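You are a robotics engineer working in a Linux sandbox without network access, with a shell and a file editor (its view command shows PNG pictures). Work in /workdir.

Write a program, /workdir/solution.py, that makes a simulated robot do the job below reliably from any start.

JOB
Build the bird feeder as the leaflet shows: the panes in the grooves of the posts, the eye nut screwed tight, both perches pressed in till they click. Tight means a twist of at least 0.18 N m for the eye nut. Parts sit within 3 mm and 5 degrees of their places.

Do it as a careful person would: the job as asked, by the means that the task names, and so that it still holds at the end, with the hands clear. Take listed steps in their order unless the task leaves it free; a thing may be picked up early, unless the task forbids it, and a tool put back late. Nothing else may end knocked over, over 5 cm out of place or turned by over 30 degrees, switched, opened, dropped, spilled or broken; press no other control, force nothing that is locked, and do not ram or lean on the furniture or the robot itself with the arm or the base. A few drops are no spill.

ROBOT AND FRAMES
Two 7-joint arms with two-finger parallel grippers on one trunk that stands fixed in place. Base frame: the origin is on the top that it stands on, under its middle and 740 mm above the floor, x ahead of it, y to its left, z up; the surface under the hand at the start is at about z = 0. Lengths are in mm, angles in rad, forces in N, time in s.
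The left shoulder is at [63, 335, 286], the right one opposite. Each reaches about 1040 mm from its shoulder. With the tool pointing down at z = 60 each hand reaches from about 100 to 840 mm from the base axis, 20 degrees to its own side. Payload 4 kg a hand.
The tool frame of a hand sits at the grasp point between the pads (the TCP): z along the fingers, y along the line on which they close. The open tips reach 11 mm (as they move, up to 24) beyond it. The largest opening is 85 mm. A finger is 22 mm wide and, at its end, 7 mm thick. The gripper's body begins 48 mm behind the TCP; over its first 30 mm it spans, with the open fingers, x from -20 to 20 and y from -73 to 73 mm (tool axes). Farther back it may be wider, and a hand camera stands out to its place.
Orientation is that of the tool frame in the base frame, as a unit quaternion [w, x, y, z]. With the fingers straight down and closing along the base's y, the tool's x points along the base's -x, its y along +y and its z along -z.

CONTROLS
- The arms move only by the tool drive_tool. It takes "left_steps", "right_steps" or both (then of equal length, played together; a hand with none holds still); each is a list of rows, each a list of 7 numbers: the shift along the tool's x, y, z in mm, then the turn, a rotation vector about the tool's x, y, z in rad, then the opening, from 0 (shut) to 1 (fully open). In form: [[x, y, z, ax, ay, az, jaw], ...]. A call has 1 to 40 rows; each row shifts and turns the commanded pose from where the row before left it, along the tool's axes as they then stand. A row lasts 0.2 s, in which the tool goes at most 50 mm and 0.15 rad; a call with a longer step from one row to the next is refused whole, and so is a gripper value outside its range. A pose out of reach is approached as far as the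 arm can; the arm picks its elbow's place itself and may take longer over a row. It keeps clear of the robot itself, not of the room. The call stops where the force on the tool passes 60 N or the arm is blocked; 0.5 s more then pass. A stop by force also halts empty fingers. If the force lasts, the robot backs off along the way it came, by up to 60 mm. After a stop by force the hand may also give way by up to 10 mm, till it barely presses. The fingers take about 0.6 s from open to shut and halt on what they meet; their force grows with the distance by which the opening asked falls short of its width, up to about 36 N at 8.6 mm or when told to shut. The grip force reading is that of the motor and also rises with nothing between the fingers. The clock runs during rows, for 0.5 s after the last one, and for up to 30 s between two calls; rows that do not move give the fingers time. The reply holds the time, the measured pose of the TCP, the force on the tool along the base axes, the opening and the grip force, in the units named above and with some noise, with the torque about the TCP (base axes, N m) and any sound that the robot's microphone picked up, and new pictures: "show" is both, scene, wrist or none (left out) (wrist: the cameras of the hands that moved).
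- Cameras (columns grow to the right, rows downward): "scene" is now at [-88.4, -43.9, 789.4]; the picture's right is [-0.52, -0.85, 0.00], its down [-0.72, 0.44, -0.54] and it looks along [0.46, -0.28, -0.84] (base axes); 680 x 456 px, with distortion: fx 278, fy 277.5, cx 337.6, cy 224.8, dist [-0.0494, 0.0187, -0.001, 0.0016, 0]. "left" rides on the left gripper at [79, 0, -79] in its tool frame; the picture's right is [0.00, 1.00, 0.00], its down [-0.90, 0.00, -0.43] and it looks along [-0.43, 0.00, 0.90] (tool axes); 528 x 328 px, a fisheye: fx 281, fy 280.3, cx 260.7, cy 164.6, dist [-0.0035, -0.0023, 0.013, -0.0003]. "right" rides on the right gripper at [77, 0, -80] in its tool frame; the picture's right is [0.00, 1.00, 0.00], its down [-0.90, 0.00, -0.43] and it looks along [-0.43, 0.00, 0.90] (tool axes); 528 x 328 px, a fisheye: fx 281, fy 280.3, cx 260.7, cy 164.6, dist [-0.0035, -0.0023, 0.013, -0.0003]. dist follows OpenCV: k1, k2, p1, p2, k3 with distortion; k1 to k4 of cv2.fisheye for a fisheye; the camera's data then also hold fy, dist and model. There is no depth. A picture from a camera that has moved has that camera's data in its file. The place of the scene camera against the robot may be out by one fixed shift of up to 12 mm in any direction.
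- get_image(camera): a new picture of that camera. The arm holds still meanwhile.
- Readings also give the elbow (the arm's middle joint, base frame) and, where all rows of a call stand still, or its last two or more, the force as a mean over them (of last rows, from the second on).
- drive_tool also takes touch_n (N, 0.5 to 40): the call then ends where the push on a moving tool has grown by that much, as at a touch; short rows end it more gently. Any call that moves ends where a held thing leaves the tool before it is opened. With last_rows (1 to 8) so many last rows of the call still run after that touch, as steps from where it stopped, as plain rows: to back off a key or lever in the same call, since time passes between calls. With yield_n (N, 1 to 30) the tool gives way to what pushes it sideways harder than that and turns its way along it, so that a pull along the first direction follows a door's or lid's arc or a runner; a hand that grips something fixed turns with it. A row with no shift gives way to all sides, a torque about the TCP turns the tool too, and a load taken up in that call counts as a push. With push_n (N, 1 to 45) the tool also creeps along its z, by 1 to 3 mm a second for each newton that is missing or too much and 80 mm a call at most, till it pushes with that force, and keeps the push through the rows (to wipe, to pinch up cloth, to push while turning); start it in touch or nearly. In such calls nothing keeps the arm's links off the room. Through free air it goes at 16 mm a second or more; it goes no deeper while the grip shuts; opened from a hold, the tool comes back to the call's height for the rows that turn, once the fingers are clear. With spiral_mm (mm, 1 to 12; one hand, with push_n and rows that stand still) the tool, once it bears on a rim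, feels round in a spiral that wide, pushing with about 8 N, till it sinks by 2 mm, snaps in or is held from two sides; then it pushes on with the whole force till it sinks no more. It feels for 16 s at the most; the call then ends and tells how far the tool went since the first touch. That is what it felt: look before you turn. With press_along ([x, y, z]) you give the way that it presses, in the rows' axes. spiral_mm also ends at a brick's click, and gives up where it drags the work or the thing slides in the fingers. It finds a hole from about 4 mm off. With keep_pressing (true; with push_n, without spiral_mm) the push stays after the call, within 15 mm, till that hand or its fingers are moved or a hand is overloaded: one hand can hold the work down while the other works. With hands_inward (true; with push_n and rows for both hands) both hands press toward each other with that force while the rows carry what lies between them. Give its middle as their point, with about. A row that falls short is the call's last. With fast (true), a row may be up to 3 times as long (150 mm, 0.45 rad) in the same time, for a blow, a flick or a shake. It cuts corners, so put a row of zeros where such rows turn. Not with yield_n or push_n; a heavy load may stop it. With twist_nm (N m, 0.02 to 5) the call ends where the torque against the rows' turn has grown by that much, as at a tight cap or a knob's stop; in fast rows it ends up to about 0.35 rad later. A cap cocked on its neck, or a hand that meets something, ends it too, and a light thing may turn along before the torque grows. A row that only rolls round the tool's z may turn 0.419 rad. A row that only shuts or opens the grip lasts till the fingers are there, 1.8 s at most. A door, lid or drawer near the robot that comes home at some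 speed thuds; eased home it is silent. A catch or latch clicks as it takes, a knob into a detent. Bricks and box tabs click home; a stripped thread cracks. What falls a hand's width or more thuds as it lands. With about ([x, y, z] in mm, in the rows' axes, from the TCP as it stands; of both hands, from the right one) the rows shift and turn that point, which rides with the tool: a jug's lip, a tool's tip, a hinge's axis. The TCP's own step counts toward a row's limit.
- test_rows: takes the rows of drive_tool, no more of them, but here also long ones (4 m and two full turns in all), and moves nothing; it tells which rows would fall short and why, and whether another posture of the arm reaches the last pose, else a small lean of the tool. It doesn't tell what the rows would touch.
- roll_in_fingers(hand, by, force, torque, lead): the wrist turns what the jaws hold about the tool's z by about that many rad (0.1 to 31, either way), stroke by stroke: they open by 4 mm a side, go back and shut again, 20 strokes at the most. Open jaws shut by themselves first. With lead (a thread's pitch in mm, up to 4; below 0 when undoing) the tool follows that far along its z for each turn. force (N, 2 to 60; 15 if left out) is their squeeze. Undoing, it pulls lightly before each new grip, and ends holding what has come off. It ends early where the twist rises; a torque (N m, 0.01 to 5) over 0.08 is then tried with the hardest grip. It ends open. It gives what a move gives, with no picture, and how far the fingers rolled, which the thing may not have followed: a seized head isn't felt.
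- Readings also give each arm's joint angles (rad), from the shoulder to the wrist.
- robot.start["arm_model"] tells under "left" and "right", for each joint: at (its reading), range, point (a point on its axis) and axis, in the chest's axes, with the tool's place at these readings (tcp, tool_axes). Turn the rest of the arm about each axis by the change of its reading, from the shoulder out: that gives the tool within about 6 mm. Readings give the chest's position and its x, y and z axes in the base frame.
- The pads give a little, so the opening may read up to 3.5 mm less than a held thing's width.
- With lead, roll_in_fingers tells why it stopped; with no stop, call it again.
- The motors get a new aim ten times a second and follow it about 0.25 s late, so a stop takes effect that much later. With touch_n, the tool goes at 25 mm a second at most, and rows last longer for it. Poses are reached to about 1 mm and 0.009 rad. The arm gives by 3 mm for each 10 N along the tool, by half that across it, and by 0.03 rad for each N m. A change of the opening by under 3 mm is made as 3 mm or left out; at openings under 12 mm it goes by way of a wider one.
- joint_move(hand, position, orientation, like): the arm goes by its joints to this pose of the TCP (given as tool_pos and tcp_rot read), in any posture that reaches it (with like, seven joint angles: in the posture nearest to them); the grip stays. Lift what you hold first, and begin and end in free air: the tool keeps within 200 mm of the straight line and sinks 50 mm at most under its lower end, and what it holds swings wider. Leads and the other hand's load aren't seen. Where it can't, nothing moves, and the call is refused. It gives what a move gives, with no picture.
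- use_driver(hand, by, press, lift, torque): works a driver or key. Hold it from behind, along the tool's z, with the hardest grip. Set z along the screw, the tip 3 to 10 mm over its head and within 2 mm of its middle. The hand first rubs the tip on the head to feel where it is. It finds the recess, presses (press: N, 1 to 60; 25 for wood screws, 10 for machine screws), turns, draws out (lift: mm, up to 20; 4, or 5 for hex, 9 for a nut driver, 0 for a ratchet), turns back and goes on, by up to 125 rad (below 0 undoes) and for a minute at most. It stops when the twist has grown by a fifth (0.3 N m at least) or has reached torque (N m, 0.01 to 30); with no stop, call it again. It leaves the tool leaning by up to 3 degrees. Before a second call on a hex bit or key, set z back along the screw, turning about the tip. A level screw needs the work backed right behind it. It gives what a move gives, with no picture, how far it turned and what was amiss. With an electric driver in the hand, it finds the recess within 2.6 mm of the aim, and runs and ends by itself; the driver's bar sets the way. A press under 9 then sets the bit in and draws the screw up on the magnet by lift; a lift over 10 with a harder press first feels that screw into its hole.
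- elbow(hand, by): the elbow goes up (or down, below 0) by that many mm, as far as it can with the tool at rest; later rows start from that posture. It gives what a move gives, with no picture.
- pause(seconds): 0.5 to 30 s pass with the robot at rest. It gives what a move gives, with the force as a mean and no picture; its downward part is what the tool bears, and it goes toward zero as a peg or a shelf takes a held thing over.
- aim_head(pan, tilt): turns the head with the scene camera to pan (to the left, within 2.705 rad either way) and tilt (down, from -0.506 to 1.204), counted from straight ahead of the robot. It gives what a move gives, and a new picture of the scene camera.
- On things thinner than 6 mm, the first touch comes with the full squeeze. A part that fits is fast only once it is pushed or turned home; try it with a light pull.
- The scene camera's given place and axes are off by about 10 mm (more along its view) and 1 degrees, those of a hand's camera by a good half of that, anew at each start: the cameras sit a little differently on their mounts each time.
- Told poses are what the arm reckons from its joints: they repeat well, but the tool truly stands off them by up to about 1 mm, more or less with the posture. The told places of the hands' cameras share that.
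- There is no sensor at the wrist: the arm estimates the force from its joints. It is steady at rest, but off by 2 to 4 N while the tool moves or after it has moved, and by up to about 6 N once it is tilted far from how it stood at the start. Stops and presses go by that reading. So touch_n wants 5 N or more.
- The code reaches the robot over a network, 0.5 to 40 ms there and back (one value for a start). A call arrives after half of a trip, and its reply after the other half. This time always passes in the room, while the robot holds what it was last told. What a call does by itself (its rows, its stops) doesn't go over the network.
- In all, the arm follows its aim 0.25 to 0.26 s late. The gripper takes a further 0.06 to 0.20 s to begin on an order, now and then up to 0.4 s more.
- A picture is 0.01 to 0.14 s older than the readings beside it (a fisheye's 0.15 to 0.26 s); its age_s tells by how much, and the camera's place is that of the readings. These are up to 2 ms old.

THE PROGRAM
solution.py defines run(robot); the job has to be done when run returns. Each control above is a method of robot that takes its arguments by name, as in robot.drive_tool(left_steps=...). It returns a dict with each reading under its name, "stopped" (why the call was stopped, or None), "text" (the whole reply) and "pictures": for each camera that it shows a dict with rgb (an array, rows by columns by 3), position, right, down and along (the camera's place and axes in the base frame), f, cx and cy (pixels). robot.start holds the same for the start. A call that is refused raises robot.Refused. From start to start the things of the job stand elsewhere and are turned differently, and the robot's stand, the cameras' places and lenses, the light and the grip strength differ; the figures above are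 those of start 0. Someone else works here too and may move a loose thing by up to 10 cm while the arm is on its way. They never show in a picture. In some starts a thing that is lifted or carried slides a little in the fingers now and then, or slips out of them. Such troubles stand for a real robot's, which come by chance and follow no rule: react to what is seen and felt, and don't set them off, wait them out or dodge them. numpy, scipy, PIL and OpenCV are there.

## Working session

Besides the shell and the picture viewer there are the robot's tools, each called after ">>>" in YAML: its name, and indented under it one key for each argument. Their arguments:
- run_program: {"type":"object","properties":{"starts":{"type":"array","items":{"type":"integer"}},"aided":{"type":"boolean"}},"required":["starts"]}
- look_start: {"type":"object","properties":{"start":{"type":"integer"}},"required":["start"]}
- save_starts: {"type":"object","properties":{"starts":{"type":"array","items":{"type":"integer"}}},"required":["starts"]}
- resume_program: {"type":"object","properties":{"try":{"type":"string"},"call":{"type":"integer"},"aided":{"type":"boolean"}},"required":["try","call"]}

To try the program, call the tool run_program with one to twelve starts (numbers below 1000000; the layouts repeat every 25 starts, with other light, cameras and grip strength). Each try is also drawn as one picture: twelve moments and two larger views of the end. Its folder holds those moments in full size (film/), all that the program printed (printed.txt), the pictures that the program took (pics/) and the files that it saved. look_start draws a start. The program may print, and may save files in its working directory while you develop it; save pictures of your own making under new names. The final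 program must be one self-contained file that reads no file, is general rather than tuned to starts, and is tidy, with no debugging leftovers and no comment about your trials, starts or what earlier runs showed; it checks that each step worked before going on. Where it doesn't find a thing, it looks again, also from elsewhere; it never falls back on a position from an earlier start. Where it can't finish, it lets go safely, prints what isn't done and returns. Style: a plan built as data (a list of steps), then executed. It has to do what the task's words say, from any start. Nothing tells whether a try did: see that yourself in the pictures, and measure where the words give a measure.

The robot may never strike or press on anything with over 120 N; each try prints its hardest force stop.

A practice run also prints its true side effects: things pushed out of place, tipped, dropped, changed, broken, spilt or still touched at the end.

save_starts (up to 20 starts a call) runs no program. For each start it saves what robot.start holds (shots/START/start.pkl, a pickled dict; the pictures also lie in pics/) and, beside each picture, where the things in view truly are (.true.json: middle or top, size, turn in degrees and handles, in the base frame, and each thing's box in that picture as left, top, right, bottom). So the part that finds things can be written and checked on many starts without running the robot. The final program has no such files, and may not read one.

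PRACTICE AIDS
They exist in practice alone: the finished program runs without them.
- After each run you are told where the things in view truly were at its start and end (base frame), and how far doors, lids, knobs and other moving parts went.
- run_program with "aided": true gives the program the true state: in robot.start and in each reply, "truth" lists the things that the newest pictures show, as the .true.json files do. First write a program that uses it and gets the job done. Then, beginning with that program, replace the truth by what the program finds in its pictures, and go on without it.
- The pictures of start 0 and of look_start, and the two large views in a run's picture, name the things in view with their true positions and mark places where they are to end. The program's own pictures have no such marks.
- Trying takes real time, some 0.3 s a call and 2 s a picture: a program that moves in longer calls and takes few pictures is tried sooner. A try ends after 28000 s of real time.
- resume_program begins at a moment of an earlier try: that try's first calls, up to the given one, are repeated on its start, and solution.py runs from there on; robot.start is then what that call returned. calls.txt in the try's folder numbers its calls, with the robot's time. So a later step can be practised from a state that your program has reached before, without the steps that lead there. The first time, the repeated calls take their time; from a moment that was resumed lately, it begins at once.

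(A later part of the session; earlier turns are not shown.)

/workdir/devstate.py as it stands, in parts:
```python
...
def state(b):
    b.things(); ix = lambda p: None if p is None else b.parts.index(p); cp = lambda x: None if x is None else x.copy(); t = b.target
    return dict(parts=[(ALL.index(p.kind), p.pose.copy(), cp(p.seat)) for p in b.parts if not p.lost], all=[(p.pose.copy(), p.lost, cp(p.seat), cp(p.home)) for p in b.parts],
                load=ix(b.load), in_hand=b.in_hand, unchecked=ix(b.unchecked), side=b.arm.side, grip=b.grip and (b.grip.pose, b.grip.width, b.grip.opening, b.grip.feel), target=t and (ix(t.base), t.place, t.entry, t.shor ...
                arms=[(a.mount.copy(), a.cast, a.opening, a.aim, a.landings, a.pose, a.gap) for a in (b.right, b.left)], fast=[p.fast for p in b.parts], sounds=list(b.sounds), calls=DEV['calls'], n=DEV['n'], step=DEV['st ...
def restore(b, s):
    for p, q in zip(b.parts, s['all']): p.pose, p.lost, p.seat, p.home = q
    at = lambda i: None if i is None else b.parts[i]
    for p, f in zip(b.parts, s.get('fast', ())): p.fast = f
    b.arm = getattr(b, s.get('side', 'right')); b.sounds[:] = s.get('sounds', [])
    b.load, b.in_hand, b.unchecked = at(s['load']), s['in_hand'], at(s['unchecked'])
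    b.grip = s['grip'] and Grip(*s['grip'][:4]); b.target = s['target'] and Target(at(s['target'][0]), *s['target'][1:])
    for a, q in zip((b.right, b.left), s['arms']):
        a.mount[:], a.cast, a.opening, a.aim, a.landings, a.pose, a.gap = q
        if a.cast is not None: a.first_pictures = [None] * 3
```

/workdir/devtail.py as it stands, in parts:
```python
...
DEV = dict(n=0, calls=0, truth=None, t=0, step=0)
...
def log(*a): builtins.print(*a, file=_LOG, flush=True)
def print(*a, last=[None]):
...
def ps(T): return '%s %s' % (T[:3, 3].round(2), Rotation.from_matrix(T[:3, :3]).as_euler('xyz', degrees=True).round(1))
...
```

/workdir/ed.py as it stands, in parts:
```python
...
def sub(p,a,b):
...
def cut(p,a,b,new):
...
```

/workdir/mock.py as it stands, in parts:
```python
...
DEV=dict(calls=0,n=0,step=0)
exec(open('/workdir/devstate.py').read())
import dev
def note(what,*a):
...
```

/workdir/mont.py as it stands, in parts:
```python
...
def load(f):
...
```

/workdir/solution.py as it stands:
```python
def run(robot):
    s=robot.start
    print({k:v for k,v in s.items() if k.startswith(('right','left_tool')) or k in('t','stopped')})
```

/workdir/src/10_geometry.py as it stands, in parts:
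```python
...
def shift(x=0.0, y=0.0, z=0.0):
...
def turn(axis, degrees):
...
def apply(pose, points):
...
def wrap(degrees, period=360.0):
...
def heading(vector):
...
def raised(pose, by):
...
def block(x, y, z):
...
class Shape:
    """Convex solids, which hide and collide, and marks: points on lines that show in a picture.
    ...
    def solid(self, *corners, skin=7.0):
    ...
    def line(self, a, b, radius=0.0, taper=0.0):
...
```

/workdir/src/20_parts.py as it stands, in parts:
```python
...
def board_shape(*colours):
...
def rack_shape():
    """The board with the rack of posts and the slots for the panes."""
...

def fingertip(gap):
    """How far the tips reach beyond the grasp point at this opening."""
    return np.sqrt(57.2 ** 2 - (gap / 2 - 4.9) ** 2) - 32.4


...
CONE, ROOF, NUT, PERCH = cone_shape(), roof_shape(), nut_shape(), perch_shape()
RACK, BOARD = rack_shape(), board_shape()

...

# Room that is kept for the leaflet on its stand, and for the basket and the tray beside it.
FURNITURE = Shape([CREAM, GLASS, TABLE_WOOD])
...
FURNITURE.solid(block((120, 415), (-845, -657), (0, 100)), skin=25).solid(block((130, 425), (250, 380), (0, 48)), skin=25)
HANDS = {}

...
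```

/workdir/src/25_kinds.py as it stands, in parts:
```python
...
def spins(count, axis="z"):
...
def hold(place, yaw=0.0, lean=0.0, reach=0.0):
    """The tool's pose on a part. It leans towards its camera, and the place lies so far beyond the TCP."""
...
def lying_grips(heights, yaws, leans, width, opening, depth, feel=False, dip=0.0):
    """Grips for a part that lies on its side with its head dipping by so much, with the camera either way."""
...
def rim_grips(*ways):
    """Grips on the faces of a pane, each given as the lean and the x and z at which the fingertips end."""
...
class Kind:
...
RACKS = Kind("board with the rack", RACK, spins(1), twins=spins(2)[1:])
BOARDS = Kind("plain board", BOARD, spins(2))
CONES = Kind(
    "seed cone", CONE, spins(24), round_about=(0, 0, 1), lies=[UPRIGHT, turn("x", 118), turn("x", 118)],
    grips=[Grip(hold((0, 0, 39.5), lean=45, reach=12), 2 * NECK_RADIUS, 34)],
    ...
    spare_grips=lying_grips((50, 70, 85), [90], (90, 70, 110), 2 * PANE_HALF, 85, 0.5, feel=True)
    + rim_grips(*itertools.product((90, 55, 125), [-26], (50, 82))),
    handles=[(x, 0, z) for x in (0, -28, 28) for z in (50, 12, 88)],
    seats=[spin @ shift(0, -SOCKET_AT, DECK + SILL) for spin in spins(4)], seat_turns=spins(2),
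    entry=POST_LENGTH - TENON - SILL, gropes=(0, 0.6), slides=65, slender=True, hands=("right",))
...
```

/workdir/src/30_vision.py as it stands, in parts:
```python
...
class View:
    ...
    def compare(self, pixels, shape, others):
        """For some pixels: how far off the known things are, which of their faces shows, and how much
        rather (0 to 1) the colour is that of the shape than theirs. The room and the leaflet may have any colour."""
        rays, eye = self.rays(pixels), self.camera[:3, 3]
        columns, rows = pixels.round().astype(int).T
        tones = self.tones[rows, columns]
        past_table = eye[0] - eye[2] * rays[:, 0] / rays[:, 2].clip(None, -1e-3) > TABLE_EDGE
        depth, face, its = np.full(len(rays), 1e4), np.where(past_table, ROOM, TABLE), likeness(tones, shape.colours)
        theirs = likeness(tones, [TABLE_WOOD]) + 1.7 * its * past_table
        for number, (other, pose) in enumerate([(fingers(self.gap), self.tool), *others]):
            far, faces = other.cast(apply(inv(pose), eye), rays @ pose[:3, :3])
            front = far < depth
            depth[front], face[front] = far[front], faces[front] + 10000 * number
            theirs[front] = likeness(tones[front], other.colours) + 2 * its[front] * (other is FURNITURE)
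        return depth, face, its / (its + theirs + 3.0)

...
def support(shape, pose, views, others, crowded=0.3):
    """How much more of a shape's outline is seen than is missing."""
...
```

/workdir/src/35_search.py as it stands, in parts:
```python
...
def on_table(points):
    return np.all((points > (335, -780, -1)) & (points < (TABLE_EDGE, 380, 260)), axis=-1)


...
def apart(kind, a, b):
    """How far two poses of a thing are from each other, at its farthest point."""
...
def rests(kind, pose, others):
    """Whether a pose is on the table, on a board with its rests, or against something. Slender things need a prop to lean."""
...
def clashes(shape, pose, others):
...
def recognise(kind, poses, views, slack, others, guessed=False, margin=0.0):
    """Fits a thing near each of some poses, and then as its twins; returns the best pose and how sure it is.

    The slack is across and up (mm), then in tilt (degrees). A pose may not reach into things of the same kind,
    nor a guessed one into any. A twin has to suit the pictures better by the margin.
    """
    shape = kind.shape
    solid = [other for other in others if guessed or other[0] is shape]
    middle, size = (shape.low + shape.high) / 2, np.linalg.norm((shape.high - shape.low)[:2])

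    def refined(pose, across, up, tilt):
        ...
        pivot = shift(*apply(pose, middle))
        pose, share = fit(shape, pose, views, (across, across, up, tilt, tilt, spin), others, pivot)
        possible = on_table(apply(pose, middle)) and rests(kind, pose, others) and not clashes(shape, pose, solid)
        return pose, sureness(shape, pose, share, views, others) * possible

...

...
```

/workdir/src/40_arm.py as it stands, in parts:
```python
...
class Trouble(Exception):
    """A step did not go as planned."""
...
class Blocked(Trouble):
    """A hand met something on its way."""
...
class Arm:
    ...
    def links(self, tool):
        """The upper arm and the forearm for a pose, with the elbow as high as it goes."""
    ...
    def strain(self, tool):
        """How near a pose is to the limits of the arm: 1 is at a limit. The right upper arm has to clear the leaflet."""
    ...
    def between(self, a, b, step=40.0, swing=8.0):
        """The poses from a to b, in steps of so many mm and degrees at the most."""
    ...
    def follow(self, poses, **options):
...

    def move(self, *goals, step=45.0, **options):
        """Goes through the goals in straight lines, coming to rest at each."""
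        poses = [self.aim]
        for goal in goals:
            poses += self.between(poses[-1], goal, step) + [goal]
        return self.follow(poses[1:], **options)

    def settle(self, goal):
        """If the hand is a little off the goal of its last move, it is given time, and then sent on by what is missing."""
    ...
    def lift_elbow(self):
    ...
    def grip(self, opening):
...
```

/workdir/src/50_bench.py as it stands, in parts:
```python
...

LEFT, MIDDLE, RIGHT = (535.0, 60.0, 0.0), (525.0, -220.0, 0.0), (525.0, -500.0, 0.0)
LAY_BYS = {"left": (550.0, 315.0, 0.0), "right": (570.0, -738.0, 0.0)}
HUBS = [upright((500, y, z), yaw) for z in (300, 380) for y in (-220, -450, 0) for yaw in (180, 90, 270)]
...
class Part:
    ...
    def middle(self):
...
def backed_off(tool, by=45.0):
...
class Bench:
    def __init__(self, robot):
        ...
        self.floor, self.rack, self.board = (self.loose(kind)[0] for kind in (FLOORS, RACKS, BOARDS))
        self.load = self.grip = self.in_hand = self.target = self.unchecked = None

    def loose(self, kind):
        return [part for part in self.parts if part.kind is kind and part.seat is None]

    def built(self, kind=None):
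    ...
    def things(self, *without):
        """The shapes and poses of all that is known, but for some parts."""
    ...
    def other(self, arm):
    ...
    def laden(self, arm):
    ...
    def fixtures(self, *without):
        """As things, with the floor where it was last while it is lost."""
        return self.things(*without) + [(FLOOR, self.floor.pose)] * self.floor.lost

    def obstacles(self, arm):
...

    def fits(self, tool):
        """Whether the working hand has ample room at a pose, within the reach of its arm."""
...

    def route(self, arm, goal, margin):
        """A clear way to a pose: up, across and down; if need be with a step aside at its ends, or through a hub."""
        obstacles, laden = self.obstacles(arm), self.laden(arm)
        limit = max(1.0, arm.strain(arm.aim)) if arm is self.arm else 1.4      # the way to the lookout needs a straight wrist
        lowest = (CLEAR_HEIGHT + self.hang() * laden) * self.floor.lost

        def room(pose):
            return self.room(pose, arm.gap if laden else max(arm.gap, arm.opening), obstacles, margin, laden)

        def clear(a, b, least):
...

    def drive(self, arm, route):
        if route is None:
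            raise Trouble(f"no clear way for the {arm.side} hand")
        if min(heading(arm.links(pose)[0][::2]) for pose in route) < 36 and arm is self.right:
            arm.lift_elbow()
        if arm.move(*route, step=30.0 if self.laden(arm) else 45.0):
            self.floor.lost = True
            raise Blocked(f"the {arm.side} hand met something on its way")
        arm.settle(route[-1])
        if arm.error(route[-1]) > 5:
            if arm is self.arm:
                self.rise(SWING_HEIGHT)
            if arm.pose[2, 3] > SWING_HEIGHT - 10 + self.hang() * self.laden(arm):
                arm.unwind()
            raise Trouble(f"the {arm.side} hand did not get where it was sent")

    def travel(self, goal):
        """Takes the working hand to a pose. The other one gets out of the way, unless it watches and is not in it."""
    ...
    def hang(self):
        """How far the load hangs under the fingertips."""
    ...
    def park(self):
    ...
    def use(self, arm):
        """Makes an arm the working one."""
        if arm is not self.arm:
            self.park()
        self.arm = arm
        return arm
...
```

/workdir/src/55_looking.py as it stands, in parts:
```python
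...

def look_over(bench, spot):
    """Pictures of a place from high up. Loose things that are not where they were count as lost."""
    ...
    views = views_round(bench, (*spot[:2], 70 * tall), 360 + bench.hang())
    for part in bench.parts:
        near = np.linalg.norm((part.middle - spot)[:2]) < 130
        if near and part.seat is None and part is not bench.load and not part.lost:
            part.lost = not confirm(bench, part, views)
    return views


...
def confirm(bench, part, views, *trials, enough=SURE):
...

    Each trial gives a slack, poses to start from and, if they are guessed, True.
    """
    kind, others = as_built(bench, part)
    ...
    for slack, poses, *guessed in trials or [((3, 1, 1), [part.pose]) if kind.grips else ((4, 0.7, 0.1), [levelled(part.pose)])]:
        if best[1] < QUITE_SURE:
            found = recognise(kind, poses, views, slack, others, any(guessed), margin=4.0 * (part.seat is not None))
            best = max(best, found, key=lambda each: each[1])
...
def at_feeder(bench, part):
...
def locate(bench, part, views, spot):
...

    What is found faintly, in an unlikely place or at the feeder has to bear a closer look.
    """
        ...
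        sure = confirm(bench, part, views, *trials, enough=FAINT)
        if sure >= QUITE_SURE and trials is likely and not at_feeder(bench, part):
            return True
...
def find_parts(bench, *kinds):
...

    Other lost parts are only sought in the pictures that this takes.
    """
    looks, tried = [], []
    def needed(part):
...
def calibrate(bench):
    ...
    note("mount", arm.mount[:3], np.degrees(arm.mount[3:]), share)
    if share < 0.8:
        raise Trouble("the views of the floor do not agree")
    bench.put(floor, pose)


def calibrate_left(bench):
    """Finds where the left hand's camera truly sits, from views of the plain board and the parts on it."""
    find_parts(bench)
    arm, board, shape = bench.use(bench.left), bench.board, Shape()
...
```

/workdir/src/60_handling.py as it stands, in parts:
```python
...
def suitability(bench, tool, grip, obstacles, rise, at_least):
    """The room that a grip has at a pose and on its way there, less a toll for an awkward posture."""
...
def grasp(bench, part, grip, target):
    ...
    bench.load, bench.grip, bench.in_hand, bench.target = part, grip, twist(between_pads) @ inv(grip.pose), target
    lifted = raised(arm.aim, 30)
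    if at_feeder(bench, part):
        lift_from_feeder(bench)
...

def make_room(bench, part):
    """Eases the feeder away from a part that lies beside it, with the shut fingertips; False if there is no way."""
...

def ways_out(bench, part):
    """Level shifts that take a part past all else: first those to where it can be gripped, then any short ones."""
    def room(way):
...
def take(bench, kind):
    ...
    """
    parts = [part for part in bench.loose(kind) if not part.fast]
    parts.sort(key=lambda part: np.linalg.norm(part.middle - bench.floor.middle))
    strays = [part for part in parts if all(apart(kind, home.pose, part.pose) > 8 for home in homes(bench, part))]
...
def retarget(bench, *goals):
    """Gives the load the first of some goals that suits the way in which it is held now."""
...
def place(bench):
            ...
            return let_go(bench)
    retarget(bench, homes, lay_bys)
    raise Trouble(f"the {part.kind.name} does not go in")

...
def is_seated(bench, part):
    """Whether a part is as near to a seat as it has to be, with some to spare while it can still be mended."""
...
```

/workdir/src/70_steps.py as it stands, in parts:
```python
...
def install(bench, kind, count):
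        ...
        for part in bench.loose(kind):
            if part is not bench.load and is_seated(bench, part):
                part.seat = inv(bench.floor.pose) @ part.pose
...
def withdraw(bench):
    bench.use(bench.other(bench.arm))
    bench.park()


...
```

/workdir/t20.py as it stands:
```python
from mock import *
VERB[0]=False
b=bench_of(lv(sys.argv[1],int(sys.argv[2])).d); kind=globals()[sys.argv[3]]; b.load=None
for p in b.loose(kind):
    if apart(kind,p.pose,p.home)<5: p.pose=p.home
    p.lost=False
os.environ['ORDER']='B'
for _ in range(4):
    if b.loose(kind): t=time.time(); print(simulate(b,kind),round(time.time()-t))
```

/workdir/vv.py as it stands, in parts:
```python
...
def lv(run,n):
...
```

View /workdir/v/a.png

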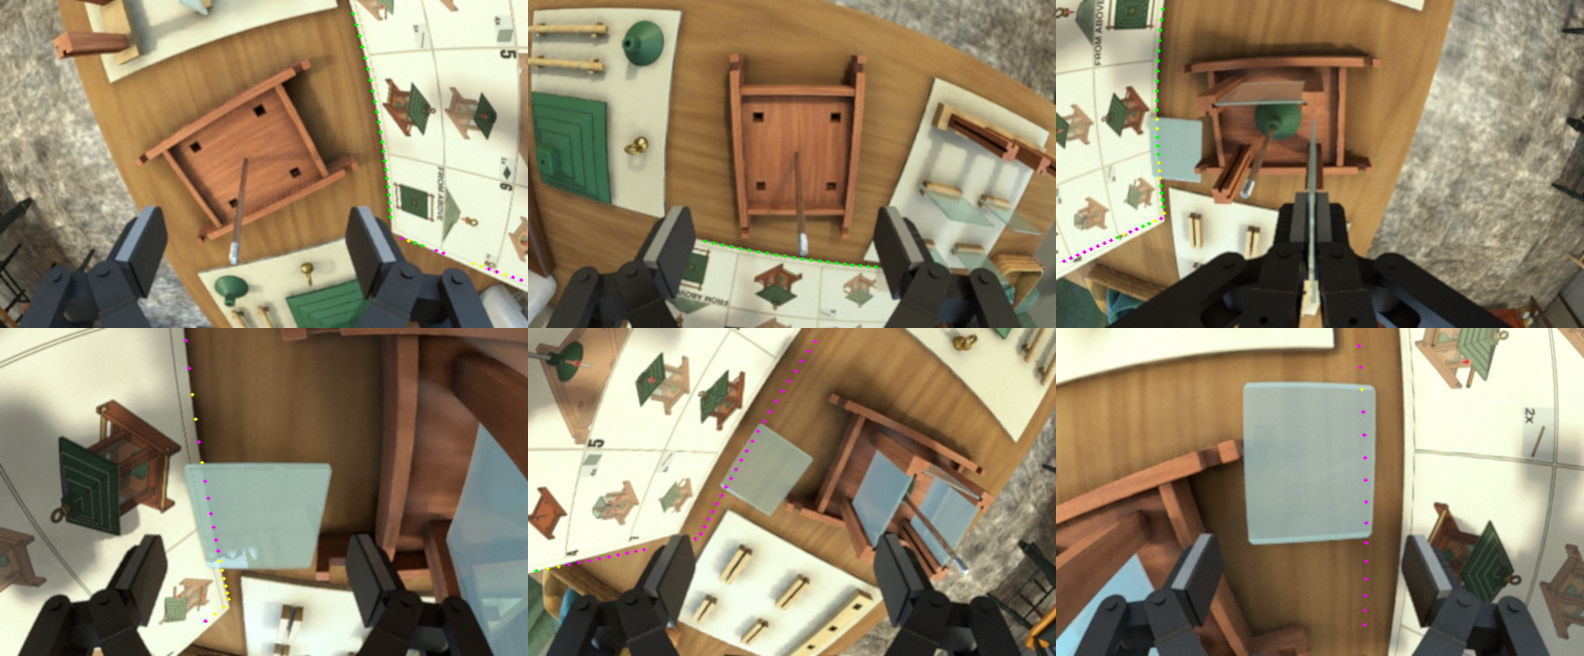

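```bash
cd /workdir; cat > x9.py <<'E'

DEV['verbose'] = True
_play = Arm.play
def _p(self, rows, **o):
    r = _play(self, rows, **o)
    if 'show' not in o:
        t = self.robot._r.get_image(camera='scene').get('truth') or []
        log('LEAF', [x['centre'] for x in t if x['name'] == 'leaflet'], ps(self.pose), self.gap)
    if DEV['calls'] > 312: raise SystemError
    return r
Arm.play = _p
E
python build.py 14 runs/048_start162/s13.pkl x9.py
```

```text
resume at call 285
```

>>> resume_program:
  try: "048_start162"
  call: 285
  aided: true

```text
start 162: the program ran to its end; ended at 714 s after 48 calls; force stops 0; side effects: none; picture: runs/051_start162/film.png
truly, at the start (base frame, mm): bird feeder floor middle [539.0, -229.0, 101.0], turned 103.0 degrees; seed cone middle [639.0, -8.0, 28.0], turned 91.0 degrees; grooved post middle [635.0, -613.0, 76.0], turned 90.0 degrees; feeder pane middle [432.0, -453.0, 58.0], turned 90.0 degrees; grooved post middle [635.0, -548.0, 76.0], turned 90.0 degrees; feeder pane middle [432.0, -577.0, 58.0], turned 90.0 degrees; grooved post middle [635.0, -483.0, 76.0], turned 180.0 degrees; feeder pane middle [532.0, -453.0, 58.0], turned 90.0 degrees; grooved post middle [635.0, -418.0, 76.0], turned 0.0 degrees; feeder pane middle [532.0, -577.0, 58.0], turned 90.0 degrees; feeder roof middle [473.0, 120.0, 42.0], turned 91.0 degrees; eye nut middle [505.0, -19.0, 27.0], turned 91.0 degrees; round perch middle [603.0, 127.0, 21.0], turned 91.0 degrees; round perch middle [653.0, 128.0, 21.0], turned 91.0 degrees; leaflet middle [264.0, -250.0, 133.0], turned 91.0 degrees; cream parts board middle [533.0, 81.0, 11.0], turned 91.0 degrees
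truly, at the end (base frame, mm): bird feeder floor middle [540.0, -228.0, 101.0], turned 103.0 degrees; seed cone middle [540.0, -229.0, 38.0], turned 139.0 degrees; grooved post middle [505.0, -283.0, 68.0], turned 12.0 degrees; feeder pane middle [392.0, -311.0, 2.0], turned -1.0 degrees; grooved post middle [595.0, -262.0, 68.0], turned 103.0 degrees; feeder pane middle [496.0, -237.0, 80.0], turned -77.0 degrees; grooved post middle [575.0, -173.0, 68.0], turned -167.0 degrees; feeder pane middle [531.0, -183.0, 80.0], turned -168.0 degrees; grooved post middle [485.0, -193.0, 68.0], turned -77.0 degrees; feeder pane middle [585.0, -218.0, 80.0], turned -77.0 degrees; feeder roof middle [473.0, 120.0, 42.0], turned 91.0 degrees; eye nut middle [505.0, -19.0, 27.0], turned 91.0 degrees; round perch middle [603.0, 127.0, 21.0], turned 91.0 degrees; round perch middle [653.0, 128.0, 21.0], turned 91.0 degrees; leaflet middle [244.0, -249.0, 133.0], turned 90.0 degrees; cream parts board middle [530.0, -515.0, 13.0], turned 90.0 degrees
slide pane 4 into its grooves: the fingers missed the pane
CRASH  ~~~~~~~~^^^^^^^^^^^^^^^^^^^^^^^^^^^^^^^^^^^^^^^^^^^^^^^^^^^^^^^^^^^^^^^^^^^^^^^^^^^^^^^
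  File "solution.py", line 1126, in move
    return self.follow(poses[1:], **options)
           ~~~~~~~~~~~^^^^^^^^^^^^^^^^^^^^^^
  File "solution.py", line 1119, in follow
    return self.play([untwist(inv(a) @ b) for a, b in zip([self.aim] + poses, poses)], **options)
           ~~~~~~~~~^^^^^^^^^^^^^^^^^^^^^^^^^^^^^^^^^^^^^^^^^^^^^^^^^^^^^^^^^^^^^^^^^^^^^^^^^^^^^
  File "solution.py", line 2497, in _p
    if DEV['calls'] > 312: raise SystemError
                           ^^^^^^^^^^^^^^^^^
SystemError
```

```bash
cd /workdir; sed 's/  */ /g' runs/051_start162/log.txt | grep -v "^ <" | cut -c1-150 | head -42
```

```text
STEP 13 slide pane 4 into its grooves after call 285 t 0 cpu 1
 grip 3.0 right -0.17 14 [ 397.82 -285.42 22.66] [-169.1 14.7 93.9] [ 547.08 -259.1 104.77] [-179.9 -75. -77.4] 48
LEAF [[263.0, -250.0, 133.0]] [ 405.2 -273.5 65.4] [-169.2 14.6 94.1] 85.2
 seen pane v[86] 0.98 moved [0.52 0.07 0.54] [-1. 0.1 -0.1] -> [ 396.14 -360.09 8.75] [ 88.9 -10.5 -178.8]
LEAF [[263.0, -250.0, 133.0]] [ 399.6 -281.6 36.8] [-169.2 13.7 93.8] 85.2
 [289 t656] touch [398.5, -283.5, 27.7] f [0.1, 1.3, 0.3] m [-0.18, -0.03, 0.1] row 10 (right hand)
LEAF [[262.0, -250.0, 133.0]] [ 398.5 -283.5 27.7] [-169.2 13.7 93.8] 85.2
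LEAF [[262.0, -250.0, 133.0]] [ 397.8 -283.4 29.6] [-169.2 13.7 93.8] 85.2
LEAF [[244.0, -249.0, 133.0]] [ 400. -282.7 31.4] [-169.5 13.6 93.7] 0.0
 gripped 0.0 [ 0.5 1.31 -7.95]
LEAF [[244.0, -249.0, 133.0]] [ 399.8 -282.7 31.4] [-169.5 13.6 93.7] 84.8
LEAF [[244.0, -249.0, 133.0]] [ 405.8 -272.1 72.8] [-169.1 13.4 93.7] 84.8
!! slide pane 4 into its grooves: the fingers missed the pane
LEAF [[244.0, -249.0, 133.0]] [ 405.5 -272.7 242.7] [-169.2 13.4 93.7] 84.8
LEAF [[244.0, -249.0, 133.0]] [439.4 481.4 330.2] [180. 0. 0.1] 85.2
 settle False [-0.6 1.4 0.2]
LEAF [[244.0, -249.0, 133.0]] [439. 480.3 330. ] [180. 0. 0.2] 85.2
LEAF [[244.0, -249.0, 133.0]] [ 396.3 -258.7 249. ] [-179.8 -3.4 122.9] 84.8
LEAF [[244.0, -249.0, 133.0]] [ 491.8 -306.8 248.7] [-180. -3.4 2.9] 84.8
LEAF [[244.0, -249.0, 133.0]] [ 401.9 -365. 249.4] [-179.9 -3.4 -117. ] 84.8
 seen pane v[87, 88, 89] 0.80 moved [ 3.94 -0.35 -0.87] [-0.9 -1.1 0.2] -> [ 392.22 -361.05 9.1 ] [ 88.3 -10.7 -179.9]
 grip 3.0 right 0.12 16 [ 395.18 -286.33 25.36] [169. -13. -87.4] [ 547.08 -259.1 104.77] [179.9 75. 102.6] 48
LEAF [[244.0, -249.0, 133.0]] [ 403.3 -276.2 68.2] [169. -13.2 -87.3] 84.8
 seen pane v[90] 0.73 moved [ 3.68 -0.11 1.75] [ 0.8 1.3 -0.6] -> [ 395.86 -359.29 8.58] [-87.8 10.1 -1.3]
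LEAF [[244.0, -249.0, 133.0]] [ 398.4 -307.7 102. ] [-180. -3.7 -116.5] 84.8
LEAF [[244.0, -249.0, 133.0]] [ 394.9 -309.7 101.5] [-179.9 -3.6 3.6] 84.8
LEAF [[244.0, -249.0, 133.0]] [ 398.4 -311.2 102.1] [-179.9 -3.3 123.3] 84.8
 seen pane v[90, 91, 92, 93] 0.71 moved [-4.35 -2.08 0.36] [-1.5 -1.1 1.6] -> [ 391.94 -358.93 11.4 ] [-89. 11.7 -0.1]
LEAF [[244.0, -249.0, 133.0]] [ 404.2 -273.7 68.8] [168. -13.5 -87.2] 84.8
LEAF [[244.0, -249.0, 133.0]] [ 397.8 -280.9 39.2] [168. -13.5 -87.2] 84.8
LEAF [[244.0, -249.0, 133.0]] [ 395. -284.3 23.8] [168. -13.5 -87.1] 84.8
Traceback (most recent call last):
 File "solution.py", line 2478, in run
 if not carry_out(bench, *step):
 ~~~~~~~~~^^^^^^^^^^^^^^
 File "solution.py", line 2389, in carry_out
 action(bench, *arguments)
 ~~~~~~^^^^^^^^^^^^^^^^^^^
 File "solution.py", line 2258, in install
 take(bench, kind)
 ~~~~^^^^^^^^^^^^^
 File "solution.py", line 2031, in take
```

```bash
cd /workdir; mkdir -p old/src_ctx12a; cp src/* old/src_ctx12a/; cat ed.py; cat > t29.py <<'E'
from vv import *
import json
tr={}
for s in range(25):
    for f in glob.glob(f'shots/{s}/pics/*.true.json'):
        d=json.load(open(f)); d=d if isinstance(d,list) else d.get('things',d)
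        for t in d:
            if 'leaflet' in str(t): tr[s]=t
print({s:(t['centre'][:2],t['yaw']) for s,t in tr.items()})
L=Shape([CREAM],5.0)
for s in SIDES: L.line((0,0,3.5),(0,s*210,3.5)).line((0,s*210,3.5),(-92,s*210,134))
seen=set()
for r in sorted(glob.glob('runs/0[34]*_*'))[::-1]:
    r=r.split('/')[1]; n=int(r[9:])
    if n in seen or not os.path.exists(f'runs/{r}/v000.pkl') or not os.path.exists(f'runs/{r}/v009.pkl'): continue
    seen.add(n); V=[lv(r,k) for k in range(8)]
    m=lv(r,9).mount
    for v in V: v.mount=m
    fl=lv(r,9).d['state']['all'][0][0]
    P,sh=fit(L,shift(348,-235,0),V,(12,25,0.1,0.1,0.1,2),[(FLOOR,fl)])
    P,sh=fit(L,P,V,(3,10,0.1,0.1,0.1,1),[(FLOOR,fl)])
    t=tr.get(n%25); print(n,P[:2,3].round(),round(heading(P[:3,0]),1),round(sh,2),t and (apply(inv(P),t['centre'])[:2].round(),t['yaw']))
E
OMP_NUM_THREADS=1 python t29.py
```

```text
import glob
def _f(p): return p if '/' in p else glob.glob('/workdir/src/'+p.replace('.py','')+'*.py')[0]
def sub(p,a,b):
    p=_f(p); s=open(p).read(); assert s.count(a)==1,(p,s.count(a),a); open(p,'w').write(s.replace(a,b))
def cut(p,a,b,new):
    p=_f(p); s=open(p).read(); i=s.index(a); j=s.index(b,i) if b else len(s); open(p,'w').write(s[:i]+new+s[j:])
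{1: ([255.0, -225.0], 89.0), 2: ([244.0, -234.0], 90.0), 3: ([248.0, -297.0], 89.0), 6: ([249.0, -236.0], 90.0), 10: ([250.0, -220.0], 90.0), 15: ([254.0, -215.0], 88.0), 18: ([250.0, -214.0], 90.0), 20: ([242.0, -227.0], 88.0), 21: ([244.0, -253.0], 86.0)}
173 [ 348. -217.] 0.1 0.96 None
172 [ 340. -260.] -0.8 0.92 None
171 [ 341. -264.] -3.6 0.88 (array([-98.,   5.]), 86.0)
170 [ 338. -233.] -1.8 0.88 (array([-97.,   3.]), 88.0)
168 [ 345. -217.] 0.2 0.85 (array([-95.,   3.]), 90.0)
164 [ 340. -236.] 0.3 0.95 None
162 [ 360. -253.] 1.3 0.91 None
161 [ 346. -238.] -3.3 0.85 None
159 [ 341. -238.] -0.4 0.93 None
152 [ 340. -239.] -0.2 0.93 (array([-96.,   4.]), 90.0)
143 [ 346. -217.] 0.1 0.89 (array([-96.,   4.]), 90.0)
138 [ 348. -263.] -3.6 0.92 None
135 [ 346. -225.] 0.1 0.9 (array([-96.,   5.]), 90.0)
133 [ 342. -225.] -1.4 0.9 None
130 [ 340. -228.] 0.8 0.88 None
125 [ 346. -217.] 0.1 0.93 None
123 [ 346. -224.] 0.0 0.89 None
122 [ 341. -260.] -0.9 0.9 None
121 [ 340. -257.] -3.7 0.94 (array([-96.,  -2.]), 86.0)
120 [ 338. -233.] -1.8 0.88 (array([-96.,   3.]), 88.0)
149 [ 345. -209.] 3.2 0.92 None
117 [ 339. -231.] 1.7 0.91 None
113 [ 348. -263.] -3.5 0.95 None
110 [ 347. -223.] 0.1 0.94 (array([-96.,   4.]), 90.0)
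108 [ 340. -226.] -1.2 0.95 None
106 [ 344. -232.] 0.4 0.94 (array([-95.,  -4.]), 90.0)
105 [ 341. -222.] 0.7 0.92 None
100 [ 347. -224.] 0.1 0.93 None
119 [ 345. -229.] 1.3 0.79 None
118 [ 346. -216.] 0.3 0.88 (array([-96.,   3.]), 90.0)
116 [ 347. -249.] -0.1 0.91 None
115 [ 348. -216.] -1.7 0.92 (array([-94.,  -2.]), 88.0)
124 [ 345. -210.] 3.3 0.92 None
114 [ 339. -235.] 0.2 0.95 None
112 [ 359. -254.] 1.3 0.89 None
104 [ 339. -239.] 1.2 0.94 None
```

```bash
cd /workdir; cat > e5.py <<'E'
from ed import *
cut('20','# Room that is kept for the leaflet','HANDS = {}','''# Room that is kept for the basket and the tray beside the leaflet.
FURNITURE = Shape([CREAM, GLASS, TABLE_WOOD])
FURNITURE.solid(block((120, 415), (-845, -657), (0, 100)), skin=25).solid(block((130, 425), (250, 380), (0, 48)), skin=25)
''')
sub('20','''def fingertip(gap):''','''def leaflet_shape():
    """The middle of the lower edge is the origin. It leans back on its stand; the solid leaves some to spare."""
    shape = Shape([CREAM, GLASS, TABLE_WOOD], 5.0)
    shape.solid(block((-225, -175), (-228, 228), (0, 275)), block((1,), (-228, 228), (0, 5)), skin=25)
    for y in (-206, 206):
        shape.line((0, 0, 3.5), (0, y, 3.5)).line((0, y, 3.5), (-92, y, 134))
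    return shape


def fingertip(gap):''')
sub('20','RACK, BOARD = rack_shape(), board_shape()','RACK, BOARD, LEAFLET = rack_shape(), board_shape(), leaflet_shape()')
sub('25','''BOARDS = Kind("plain board", BOARD, spins(2))
''','''BOARDS = Kind("plain board", BOARD, spins(2))
LEAFLETS = Kind("leaflet", LEAFLET, spins(1))
''')
sub('30','(other is FURNITURE)','(other in (FURNITURE, LEAFLET))')
sub('35','(points > (335, -780, -1))','(points > (315, -780, -1))')
sub('35','''        possible = on_table(apply(pose, middle)) and rests(kind, pose, others) and not clashes(shape, pose, solid)
''','''        doubled = any(other is shape and apart(kind, pose, where) < 15 for other, where in others)
        possible = on_table(apply(pose, middle)) and rests(kind, pose, others) and not (doubled or clashes(shape, pose, solid))
''')
sub('35','''A pose may not reach into things of the same kind,
    nor a guessed one into any.''','''A pose may not be the double of another thing of its
    kind or reach into one, nor a guessed one into any thing.''')
# arms
sub('40','''    def move(self, *goals, step=45.0, **options):
        """Goes through the goals in straight lines, coming to rest at each."""
        poses = [self.aim]
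        for goal in goals:
            poses += self.between(poses[-1], goal, step) + [goal]
        return self.follow(poses[1:], **options)
''','''    def path(self, goals, step):
        """Poses that go through the goals in straight lines, coming to rest at each."""
        poses = [self.aim]
        for goal in goals:
            poses += self.between(poses[-1], goal, step) + [goal]
        return poses[1:]

    def move(self, *goals, step=45.0, **options):
        return self.follow(self.path(goals, step), **options)
''')
sub('50','''        self.load = self.grip =''','''        self.leaflet = Part(LEAFLETS, shift(*BEHIND))
        self.load = self.grip =''')
sub('50','''(525.0, -500.0, 0.0)
''','''(525.0, -500.0, 0.0), (355.0, -250.0, 0.0)
''')
sub('50','LEFT, MIDDLE, RIGHT =','LEFT, MIDDLE, RIGHT, BEHIND =')
sub('50','''for part in self.parts
                if not part.lost and part not in without]''','''for part in [*self.parts, self.leaflet]
                if not part.lost and part not in without]''')
sub('50','''        """As things, with the floor where it was last while it is lost."""
        return self.things(*without) + [(FLOOR, self.floor.pose)] * self.floor.lost
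''','''        """As things, with the floor and the leaflet where they are likeliest while they are lost."""
        return self.things(*without) + [(part.kind.shape, part.pose) for part in (self.floor, self.leaflet) if part.lost]
''')
cut('50','    def fits(self, tool):','    def route(','''    def passage(self, arm, tool, obstacles, within):
        """The room that a hand has on its way: with its load, or with its fingers both as they are and as they will be."""
        if not self.laden(arm) and abs(arm.opening - arm.gap) > 2:
            within = self.room(tool, arm.opening, obstacles, within)
        return self.room(tool, arm.gap, obstacles, within, self.laden(arm))

    def fits(self, tool):
        """Whether the working hand has ample room at a pose, within the reach of its arm."""
        return self.arm.strain(tool) < 0.94 and self.passage(self.arm, tool, self.fixtures(self.load), 13.0) > 12

''')
sub('50','''            return self.room(pose, arm.gap if laden else max(arm.gap, arm.opening), obstacles, margin, laden)
''','''            return self.passage(arm, pose, obstacles, margin)
''')
sub('50','''        obstacles, laden = self.obstacles(arm), self.laden(arm)
''','''        obstacles = self.obstacles(arm)
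''')
sub('50','self.hang() * laden)','self.hang() * self.laden(arm))')
cut('50','    def drive(self, arm, route):','        arm.settle(route[-1])','''    def drive(self, arm, route):
        """Follows a route. Where that brings the upper arm low, the elbow is lifted again and again, as it sags."""
        if route is None:
            raise Trouble(f"no clear way for the {arm.side} hand")
        poses = arm.path(route, 30.0 if self.laden(arm) else 45.0)
        low = min(heading(arm.links(pose)[0][::2]) for pose in route) < 36
        for stretch in np.array_split(poses, 1 + low * len(poses) // 14):
            if low:
                arm.lift_elbow()
            if arm.follow(list(stretch)):
                self.floor.lost = True
                arm.lift_elbow()
                raise Blocked(f"the {arm.side} hand met something on its way")
''')
sub('50','''        """Makes an arm the working one."""
        if arm is not self.arm:
            self.park()
''','''        """Makes an arm the working one. The left one leaves its lookout first."""
        if arm is self.left and arm is not self.arm:
            self.park()
''')
sub('70','''    bench.use(bench.other(bench.arm))
    bench.park()
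''','''    for arm in (bench.other(bench.arm), bench.arm):
        bench.use(arm)
        bench.park()
''')
# looking
sub('55','''def look_over(bench, spot):''','''def find_leaflet(bench, views, *asides):
    """Whether the pictures show the leaflet about where it is thought to be, or so far aside; its pose is then mended."""
    leaflet, others = bench.leaflet, bench.things(bench.leaflet)
    found = [fit(LEAFLET, leaflet.pose @ shift(y=aside), views, (14, 20 if asides else 3, 0, 0, 0, 2), others) for aside in (0, *asides)]
    pose, share = max(found, key=lambda each: support(LEAFLET, each[0], views, others))
    note("leaflet", pose, share)
    if share >= SURE:
        bench.put(leaflet, pose)
    return share >= SURE


def look_over(bench, spot):''')
sub('55','''    if share < 0.8:
        raise Trouble("the views of the floor do not agree")
    bench.put(floor, pose)
''','''    if share < 0.8:
        raise Trouble("the views of the floor do not agree")
    bench.put(floor, pose)
    if not find_leaflet(bench, views, -50, 50):
        bench.vain += 1
        raise Trouble("the leaflet is not to be seen")
    bench.leaflet.home = bench.leaflet.pose
''')
sub('55','''        if best[1] < QUITE_SURE:
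''','''        if best[1] < QUITE_SURE or part.misses:
''')
sub('55','''Each trial gives a slack, poses to start from and, if they are guessed, True.
''','''Each trial gives a slack, poses to start from and, if they are guessed, True. After a miss, all of them are made.
''')
sub('55','''trials is likely and not at_feeder(bench, part):''','''trials is likely and not (part.misses or at_feeder(bench, part)):''')
sub('55','''What is found faintly, in an unlikely place or at the feeder has to bear a closer look.''','''What is found faintly, in an unlikely place, at the feeder or after a miss has to bear a closer look.''')
sub('55','''    for part in bench.parts:
        if part.lost and needed(part):
            bench.vain += 1
            raise Trouble(f"the {part.kind.name} is not to be seen")
    bench.vain = 0
''','''    missing = [part for part in bench.parts if part.lost and needed(part)]
    bench.vain = (bench.vain + 1) * bool(missing)
    for part in missing:
        if bench.vain < 4 or all(other.lost for other in bench.loose(part.kind)):
            raise Trouble(f"the {part.kind.name} is not to be seen")
''')
sub('55','''    Other lost parts are only sought in the pictures that this takes.
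''','''    Other lost parts are only sought in the pictures that this takes. One that stays hidden waits for the rest of its kind.
''')
sub('60','''    parts = [part for part in bench.loose(kind) if not part.fast]
''','''    parts = [part for part in bench.loose(kind) if not (part.fast or part.lost)]
''')
sub('70','''if part is not bench.load and is_seated(bench, part):''','''if part is not bench.load and not part.lost and is_seated(bench, part):''')
sub('60','''    lifted = raised(arm.aim, 30)
''','''    if part.kind is POSTS:      # it turns till a face lies on each pad
        bench.in_hand = bench.in_hand @ turn("z", wrap(heading(bench.in_hand[1]), 90))
    lifted = raised(arm.aim, 30)
''')
sub('60','''    retarget(bench, homes, lay_bys)
''','''    retarget(bench, *[homes] * (bench.target.base is bench.floor), lay_bys, turnabouts)
''')
cut('60','def make_room(','def ways_out(','''def sides_beside(bench, part):
    """The light things that stand close by a part, each with a frame on its side whose x points at the part.

    The leaflet only counts while it stands where it stood.
    """
    floor, leaflet = bench.floor, bench.leaflet
    x, y, _ = apply(inv(floor.pose), part.middle)
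    side = turn("z", 90 * np.sign(y)) @ shift(RAIL_OUT) if abs(y) > RAIL_AT else turn("z", 180 * (x < 0)) @ shift(WALL_OUT)
    sides = [(leaflet, shift(-14, apply(inv(leaflet.pose), part.middle)[1]))] * (apart(LEAFLETS, leaflet.pose, leaflet.home) < 12)
    for thing, side in sides + [(floor, side)]:
        ahead = apply(inv(thing.pose @ side) @ part.pose, part.kind.shape.skin)[:, 0]
        if ahead.mean() > 0 and ahead.min() < 28:
            yield thing, thing.pose @ side


def make_room(bench, part):
    """Eases the feeder or the leaflet away from a part, with the shut fingertips; False if there is no way."""
    arm = bench.arm
    for thing, side in sides_beside(bench, part):
        away, others = shift(*-26 * side[:3, 0]), bench.things(thing, *bench.built() * (thing is bench.floor))
        if any(thing.kind.shape.gap(shape, inv(away @ thing.pose) @ pose, 0.0) < 0 for shape, pose in others if pose is not part.pose):
            continue
        for along, lean, camera in itertools.product((0, 25, -25, 50, -50, 80, -80), (45, 60, 30, 10), SIDES):
            tool = side @ hold((3, along, 24), 90 + 90 * camera, camera * lean) @ shift(11 * camera, 0, -fingertip(0))
            if all(suitability(bench, *each, 0.0, 0.0) > 0 for each in ((tool, SHUT, bench.things()), (away @ tool, SHUT, others))):
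                note("shove", away, tool)
                arm.grip(0)
                bench.travel(backed_off(tool, 25))
                bench.put(thing, away @ thing.pose)
                thing.lost = part.lost = True
                arm.move(tool, away @ tool, step=3.0, touch_n=25)
                note("shoved", (arm.pose - tool)[:3, 3], arm.force)
                arm.move(backed_off(arm.aim), step=10.0)
                return True
    return False


''')
sub('55','''    for part in bench.parts:
        near = np.linalg.norm((part.middle - spot)[:2]) < 130
''','''    if abs(spot[1] - bench.leaflet.middle[1]) < 200:
        find_leaflet(bench, views)
    for part in bench.parts:
        near = np.linalg.norm((part.middle - spot)[:2]) < 130
''')
sub('/workdir/devstate.py',"fast=[p.fast","leaflet=(b.leaflet.pose, b.leaflet.lost, b.leaflet.home), fast=[p.fast")
sub('/workdir/devstate.py',"    at = lambda i:","    b.leaflet.pose, b.leaflet.lost, b.leaflet.home = s.get('leaflet', (shift(345, -235), False, shift(345, -235)))\n    at = lambda i:")
E
python e5.py; cat m6.py; cat m7.py | head -30; OMP_NUM_THREADS=1 timeout 500 python mock.py 0 12 21
```

```text
# ladder incl. drag on simulated drops: m6.py file kind [every] | case...
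from mock import *
import dev
VERB[0]=False; os.environ['ORDER']='B'
C=ld(sys.argv[1]); kind=dict(cone=CONES,post=POSTS,pane=PANES,roof=ROOFS,nut=NUTS,perch=PERCHES)[sys.argv[2]]
class Found(Exception): pass
def nt(what,*a):
    if what in('drag','shove'): raise Found(*a)
dev.note=nt
def setup(i):
    c=C[i]; b=Bench(R0)
    for p,(pose,seat,home) in zip(b.parts,c['all']): p.pose,p.seat,p.home,p.lost=pose,seat,pose if seat is None else home,False
    part=b.parts[c['part']]; part.home=c['all'][c['part']][2]; part.pose=c['pose']
    b.left.pose=b.left.aim=b.left.parked; b.right.pose=b.right.aim=upright((500,-300,330),180); return b,part
def try_drag(b,part):
    for side in ('right','left'):
        b.arm=getattr(b,side)
        try: make_room(b,part)
        except Found as f:
            away,tool=f.args; b.arm.gap=b.arm.opening=0; m=go(b,backed_off(tool,25)); b.put(b.floor,shift(*away[:3,3]*.85)@b.floor.pose); b.arm.pose=b.arm.aim=backed_off(away@tool)
            if part.kind is not NUTS:
                import dropsim; part.pose=dropsim.drop(b.things(part),part.kind.shape,raised(part.pose,1),np.zeros(3),np.random.default_rng(0))
            return 'shove%s%s'%(side[0],m)
    for side in part.kind.hands:
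        b.arm=getattr(b,side)
        try: drag(b,part)
        except Found as f:
            way,tool=f.args; b.arm.gap=b.arm.opening=0; m=go(b,raised(tool,12)); part.pose=shift(*way)@part.pose; b.arm.pose=b.arm.aim=shift(*way)@raised(tool,15)
            return 'drag%s%.0f%s'%(side[0],np.linalg.norm(way),m)
    return 'NODRAG'
def run1(i):
    b,part=setup(i); t=time.time(); out=[]; m=part.middle; ax=part.pose[:3,0 if kind is PERCHES else 2]
    d='%d m%s f%s tilt %.0f hd %.0f ny %.0f'%(i,m.round().astype(int).tolist(),apply(inv(nearest_turn(FLOORS,b.floor.pose,UPRIGHT)),m)[:2].round().astype(int).tolist(),angle_between(ax,UP),heading(ax),angle_between(part.pose[:3,1],UP))
    if m[2]<-20: return 'OFF',d,0
    for _ in range(10):
        if not b.loose(kind): break
        was,r=simulate(b,kind)
        if r=='NOGRIP': r=try_drag(b,part)
        if not was: out.append(r)
        if r=='NODRAG': break
    return ' '.join(out)+('' if not b.loose(kind) or r=='NODRAG' else ' LOOP'),d,time.time()-t
if __name__=='__main__':
    b=Bench(R0); I=[i for i,c in enumerate(C) if b.parts[c['part']].kind is kind]
    I=I[::int(sys.argv[3])] if len(sys.argv)==4 else [int(a) for a in sys.argv[3:]] or I
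    from multiprocessing import Pool
    import collections,re
    R=Pool(2).map(run1,I,1); pickle.dump(list(zip(I,R)),open('m6_%s.pkl'%sys.argv[2],'wb'))
    print(sys.argv[2],len(I),dict(collections.Counter(re.sub(r':([lr])\d+',r'\1',r[0]) for r in R)),'tmax %.0f'%max(r[2] for r in R))
    for r in [r for r in R if 'NO' in r[0] or 'LOOP' in r[0] or 'drag' in r[0]][:16]: print('  ',r[0][:60],r[1])
# m7.py file kind cases: why no drag + picture
import sys; A=sys.argv[:]; sys.argv=A[:3]
from m6 import *
def render(items,eye,at,n=260,f=520):
    z=unit(at-eye); x=unit(np.cross(z,UP)); y=np.cross(z,x); g=np.stack(np.meshgrid(np.arange(n)-n/2,np.arange(n)-n/2),-1).reshape(-1,2)
    rays=unit(z*f+g[:,:1]*x+g[:,1:]*y); depth=np.full(len(rays),1e4); col=np.full((len(rays),3),90.); F=np.zeros(len(rays))
    for k,(sh,P,c) in enumerate(items):
        d,face=sh.cast(apply(inv(P),eye),rays@P[:3,:3]); m=d<depth; depth[m]=d[m]; col[m]=c; F[m]=face[m]+10000*k+1
    im=col.reshape(n,n,3); F=F.reshape(n,n); im[:-1,:-1][(F[1:,:-1]!=F[:-1,:-1])|(F[:-1,1:]!=F[:-1,:-1])]*=.5; return im.astype(np.uint8)
ims=[]
for i in A[3:]:
    b,part=setup(int(i)); I=[(p.kind.shape,p.pose,(255,255,0) if p is part else (90,140,220) if p.kind in(FLOORS,POSTS) else (200,220,220)) for p in b.parts]+[(FURNITURE,np.eye(4),(160,100,160))]
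    im=render(I,part.middle+((170,30,130) if kind is NUTS else (190,-130,330)),part.middle,f=520 if kind is NUTS else 420); cv2.putText(im,i,(3,14),0,.5,(0,255,255)); ims.append(im)
    if os.environ.get('WHY'):
      for side in kind.hands:
        b.arm=getattr(b,side); print(i,side,sum(suitability(b,t,Grip(UPRIGHT,0,0),b.fixtures(part),12.,0.)>0 for t in bearings_on(part)),[w.round().tolist() for w in itertools.islice(ways_out(b,part),2)])
sheet(ims)Traceback (most recent call last):
  File "/workdir/mock.py", line 44, in <module>
    b=truth_bench(s); t=time.time()
  File "/workdir/mock.py", line 13, in truth_bench
    V,T=load(s); b=Bench(R0); K=dict(floor=FLOORS,cone=CONES,post=POSTS,pane=PANES,roof=ROOFS,nut=NUTS,perch=PERCHES,rack=RACKS,tray=BOARDS)
        ~~~~^^^
  File "/workdir/tr.py", line 21, in load
    V=[lv('012_start%d'%s,n) for n in range(16)]
       ~~^^^^^^^^^^^^^^^^^^^
  File "/workdir/vv.py", line 4, in lv
    f=glob.glob('/workdir/runs/%03d_*/v%03d.pkl'%(run,n))[0] if isinstance(run,int) else glob.glob('/workdir/runs/%s/v%03d.pkl'%(run,n))[0]
                                                                                         ~~~~~~~~~~~~~~~~~~~~~~~~~~~~~~~~~~~~~~~~~~~~~~~^^^
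IndexError: list index out of range
```

```bash
cd /workdir; cat > e6.py <<'E'
from ed import *
sub('50','Part(LEAFLETS, shift(*BEHIND))','Part(LEAFLETS, shift(*BEHIND), lost=False)')
sub('50','''        """As things, with the floor and the leaflet where they are likeliest while they are lost."""
        return self.things(*without) + [(part.kind.shape, part.pose) for part in (self.floor, self.leaflet) if part.lost]
''','''        """As things, with the floor where it was last while it is lost."""
        return self.things(*without) + [(FLOOR, self.floor.pose)] * self.floor.lost
''')
sub('60','thing.lost = part.lost = True','bench.floor.lost = part.lost = True')
sub('/workdir/m6.py',"    part=b.parts[c['part']];","    b.leaflet.pose=b.leaflet.home=shift(355,-250)\n    part=b.parts[c['part']];")
sub('/workdir/m6.py',"b.put(b.floor,shift(*away[:3,3]*.85)@b.floor.pose);","th=b.leaflet if tool[0,3]<385 and away[0,3]<0 else b.floor; m+='L'*(th is b.leaflet); b.put(th,shift(*away[:3,3]*.85)@th.pose);")
sub('/workdir/m7.py',"+[(FURNITURE,np.eye(4),(160,100,160))]","+[(LEAFLET,b.leaflet.pose,(160,100,160))]")
sub('25','''    + rim_grips(*itertools.product((90, 55, 125), [-26], (50, 82))),
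''','''    + rim_grips(*itertools.product((90, 55, 125), [-26], (50, 82)))
    + lying_grips((50, 80), (79, 101), (90, 65, 115), 2 * PANE_HALF - 1, 85, 8, feel=True),
''')
E
python e6.py; grep -n "S12" tr.py | head -2; (OMP_NUM_THREADS=1 timeout 280 python mock.py | head -12); OMP_NUM_THREADS=1 timeout 280 python t20.py 048_start171 87 PANES
```

```text
19:S12=[3,4,5,6,7,8,10,13,17,20,22,24]
3 r0 r0 r1 r0 r0 r0 r0 r0 r0 r0 r0 l27 l49 18s
4 r0 r0 r1 r0 r0 r0 r0 r0 r0 r0 r0 l17 l26 17s
5 r0 r0 r1 r0 r0 r0 r0 r0 r0 r0 r0 l0 l27 10s
6 r0 r0 r1 r0 r0 r0 r0 r0 r0 r0 r0 l27 l49 18s
7 r0 r0 r1 r0 r0 r0 r0 r0 r0 r0 r0 l0 l27 9s
8 r0 r0 r1 r0 r0 r0 r0 r0 r0 r0 r0 l27 l49 16s
10 r0 r0 r1 r0 r0 r0 r0 r0 r0 r0 r0 l0 l27 10s
13 r0 r0 r1 r0 r0 r0 r0 r0 r0 r0 r0 l0 l27 11s
17 r0 r0 r1 r0 r0 r0 r0 r0 r0 r0 r0 l0 l27 10s
20 r0 r0 r1 r0 r0 r0 r0 r0 r0 r0 r0 l27 l49 17s
22 r0 r0 r1 r0 r0 r0 r0 r0 r0 r0 r0 l0 l27 10s
24 r0 r0 r1 r0 r0 r0 r0 r0 r0 r0 r0 l0 l26 11s
(False, 'home:r16') 1
(False, 'seat:r0') 0
```

```bash
cd /workdir; export OMP_NUM_THREADS=1; (for n in 89 95 101; do timeout 100 python t20.py 048_start171 $n PANES | head -1; done); timeout 450 python m6.py drops2.pkl perch 2 | cut -c1-220
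```

```text
(False, 'home:r16') 1
(False, 'home:r16') 1
(False, 'home:r16') 1
perch 24 {'seatl': 19, 'homel seatl': 5} tmax 18
```

```bash
cd /workdir; export OMP_NUM_THREADS=1; timeout 560 python m6.py drops2.pkl pane 1 | cut -c1-320
```

```text
multiprocessing.pool.RemoteTraceback: 
"""
Traceback (most recent call last):
  File "/workdir/m6.py", line 39, in run1
    if r=='NOGRIP': r=try_drag(b,part)
                      ~~~~~~~~^^^^^^^^
  File "/workdir/m6.py", line 19, in try_drag
    try: make_room(b,part)
         ~~~~~~~~~^^^^^^^^
  File "SRC", line 2007, in make_room
  File "SRC", line 1997, in sides_beside
TypeError: can't multiply sequence by non-int of type 'numpy.bool'
"""

The above exception was the direct cause of the following exception:

Traceback (most recent call last):
  File "/workdir/m6.py", line 48, in <module>
    R=Pool(2).map(run1,I,1); pickle.dump(list(zip(I,R)),open('m6_%s.pkl'%sys.argv[2],'wb'))
TypeError: can't multiply sequence by non-int of type 'numpy.bool'
```

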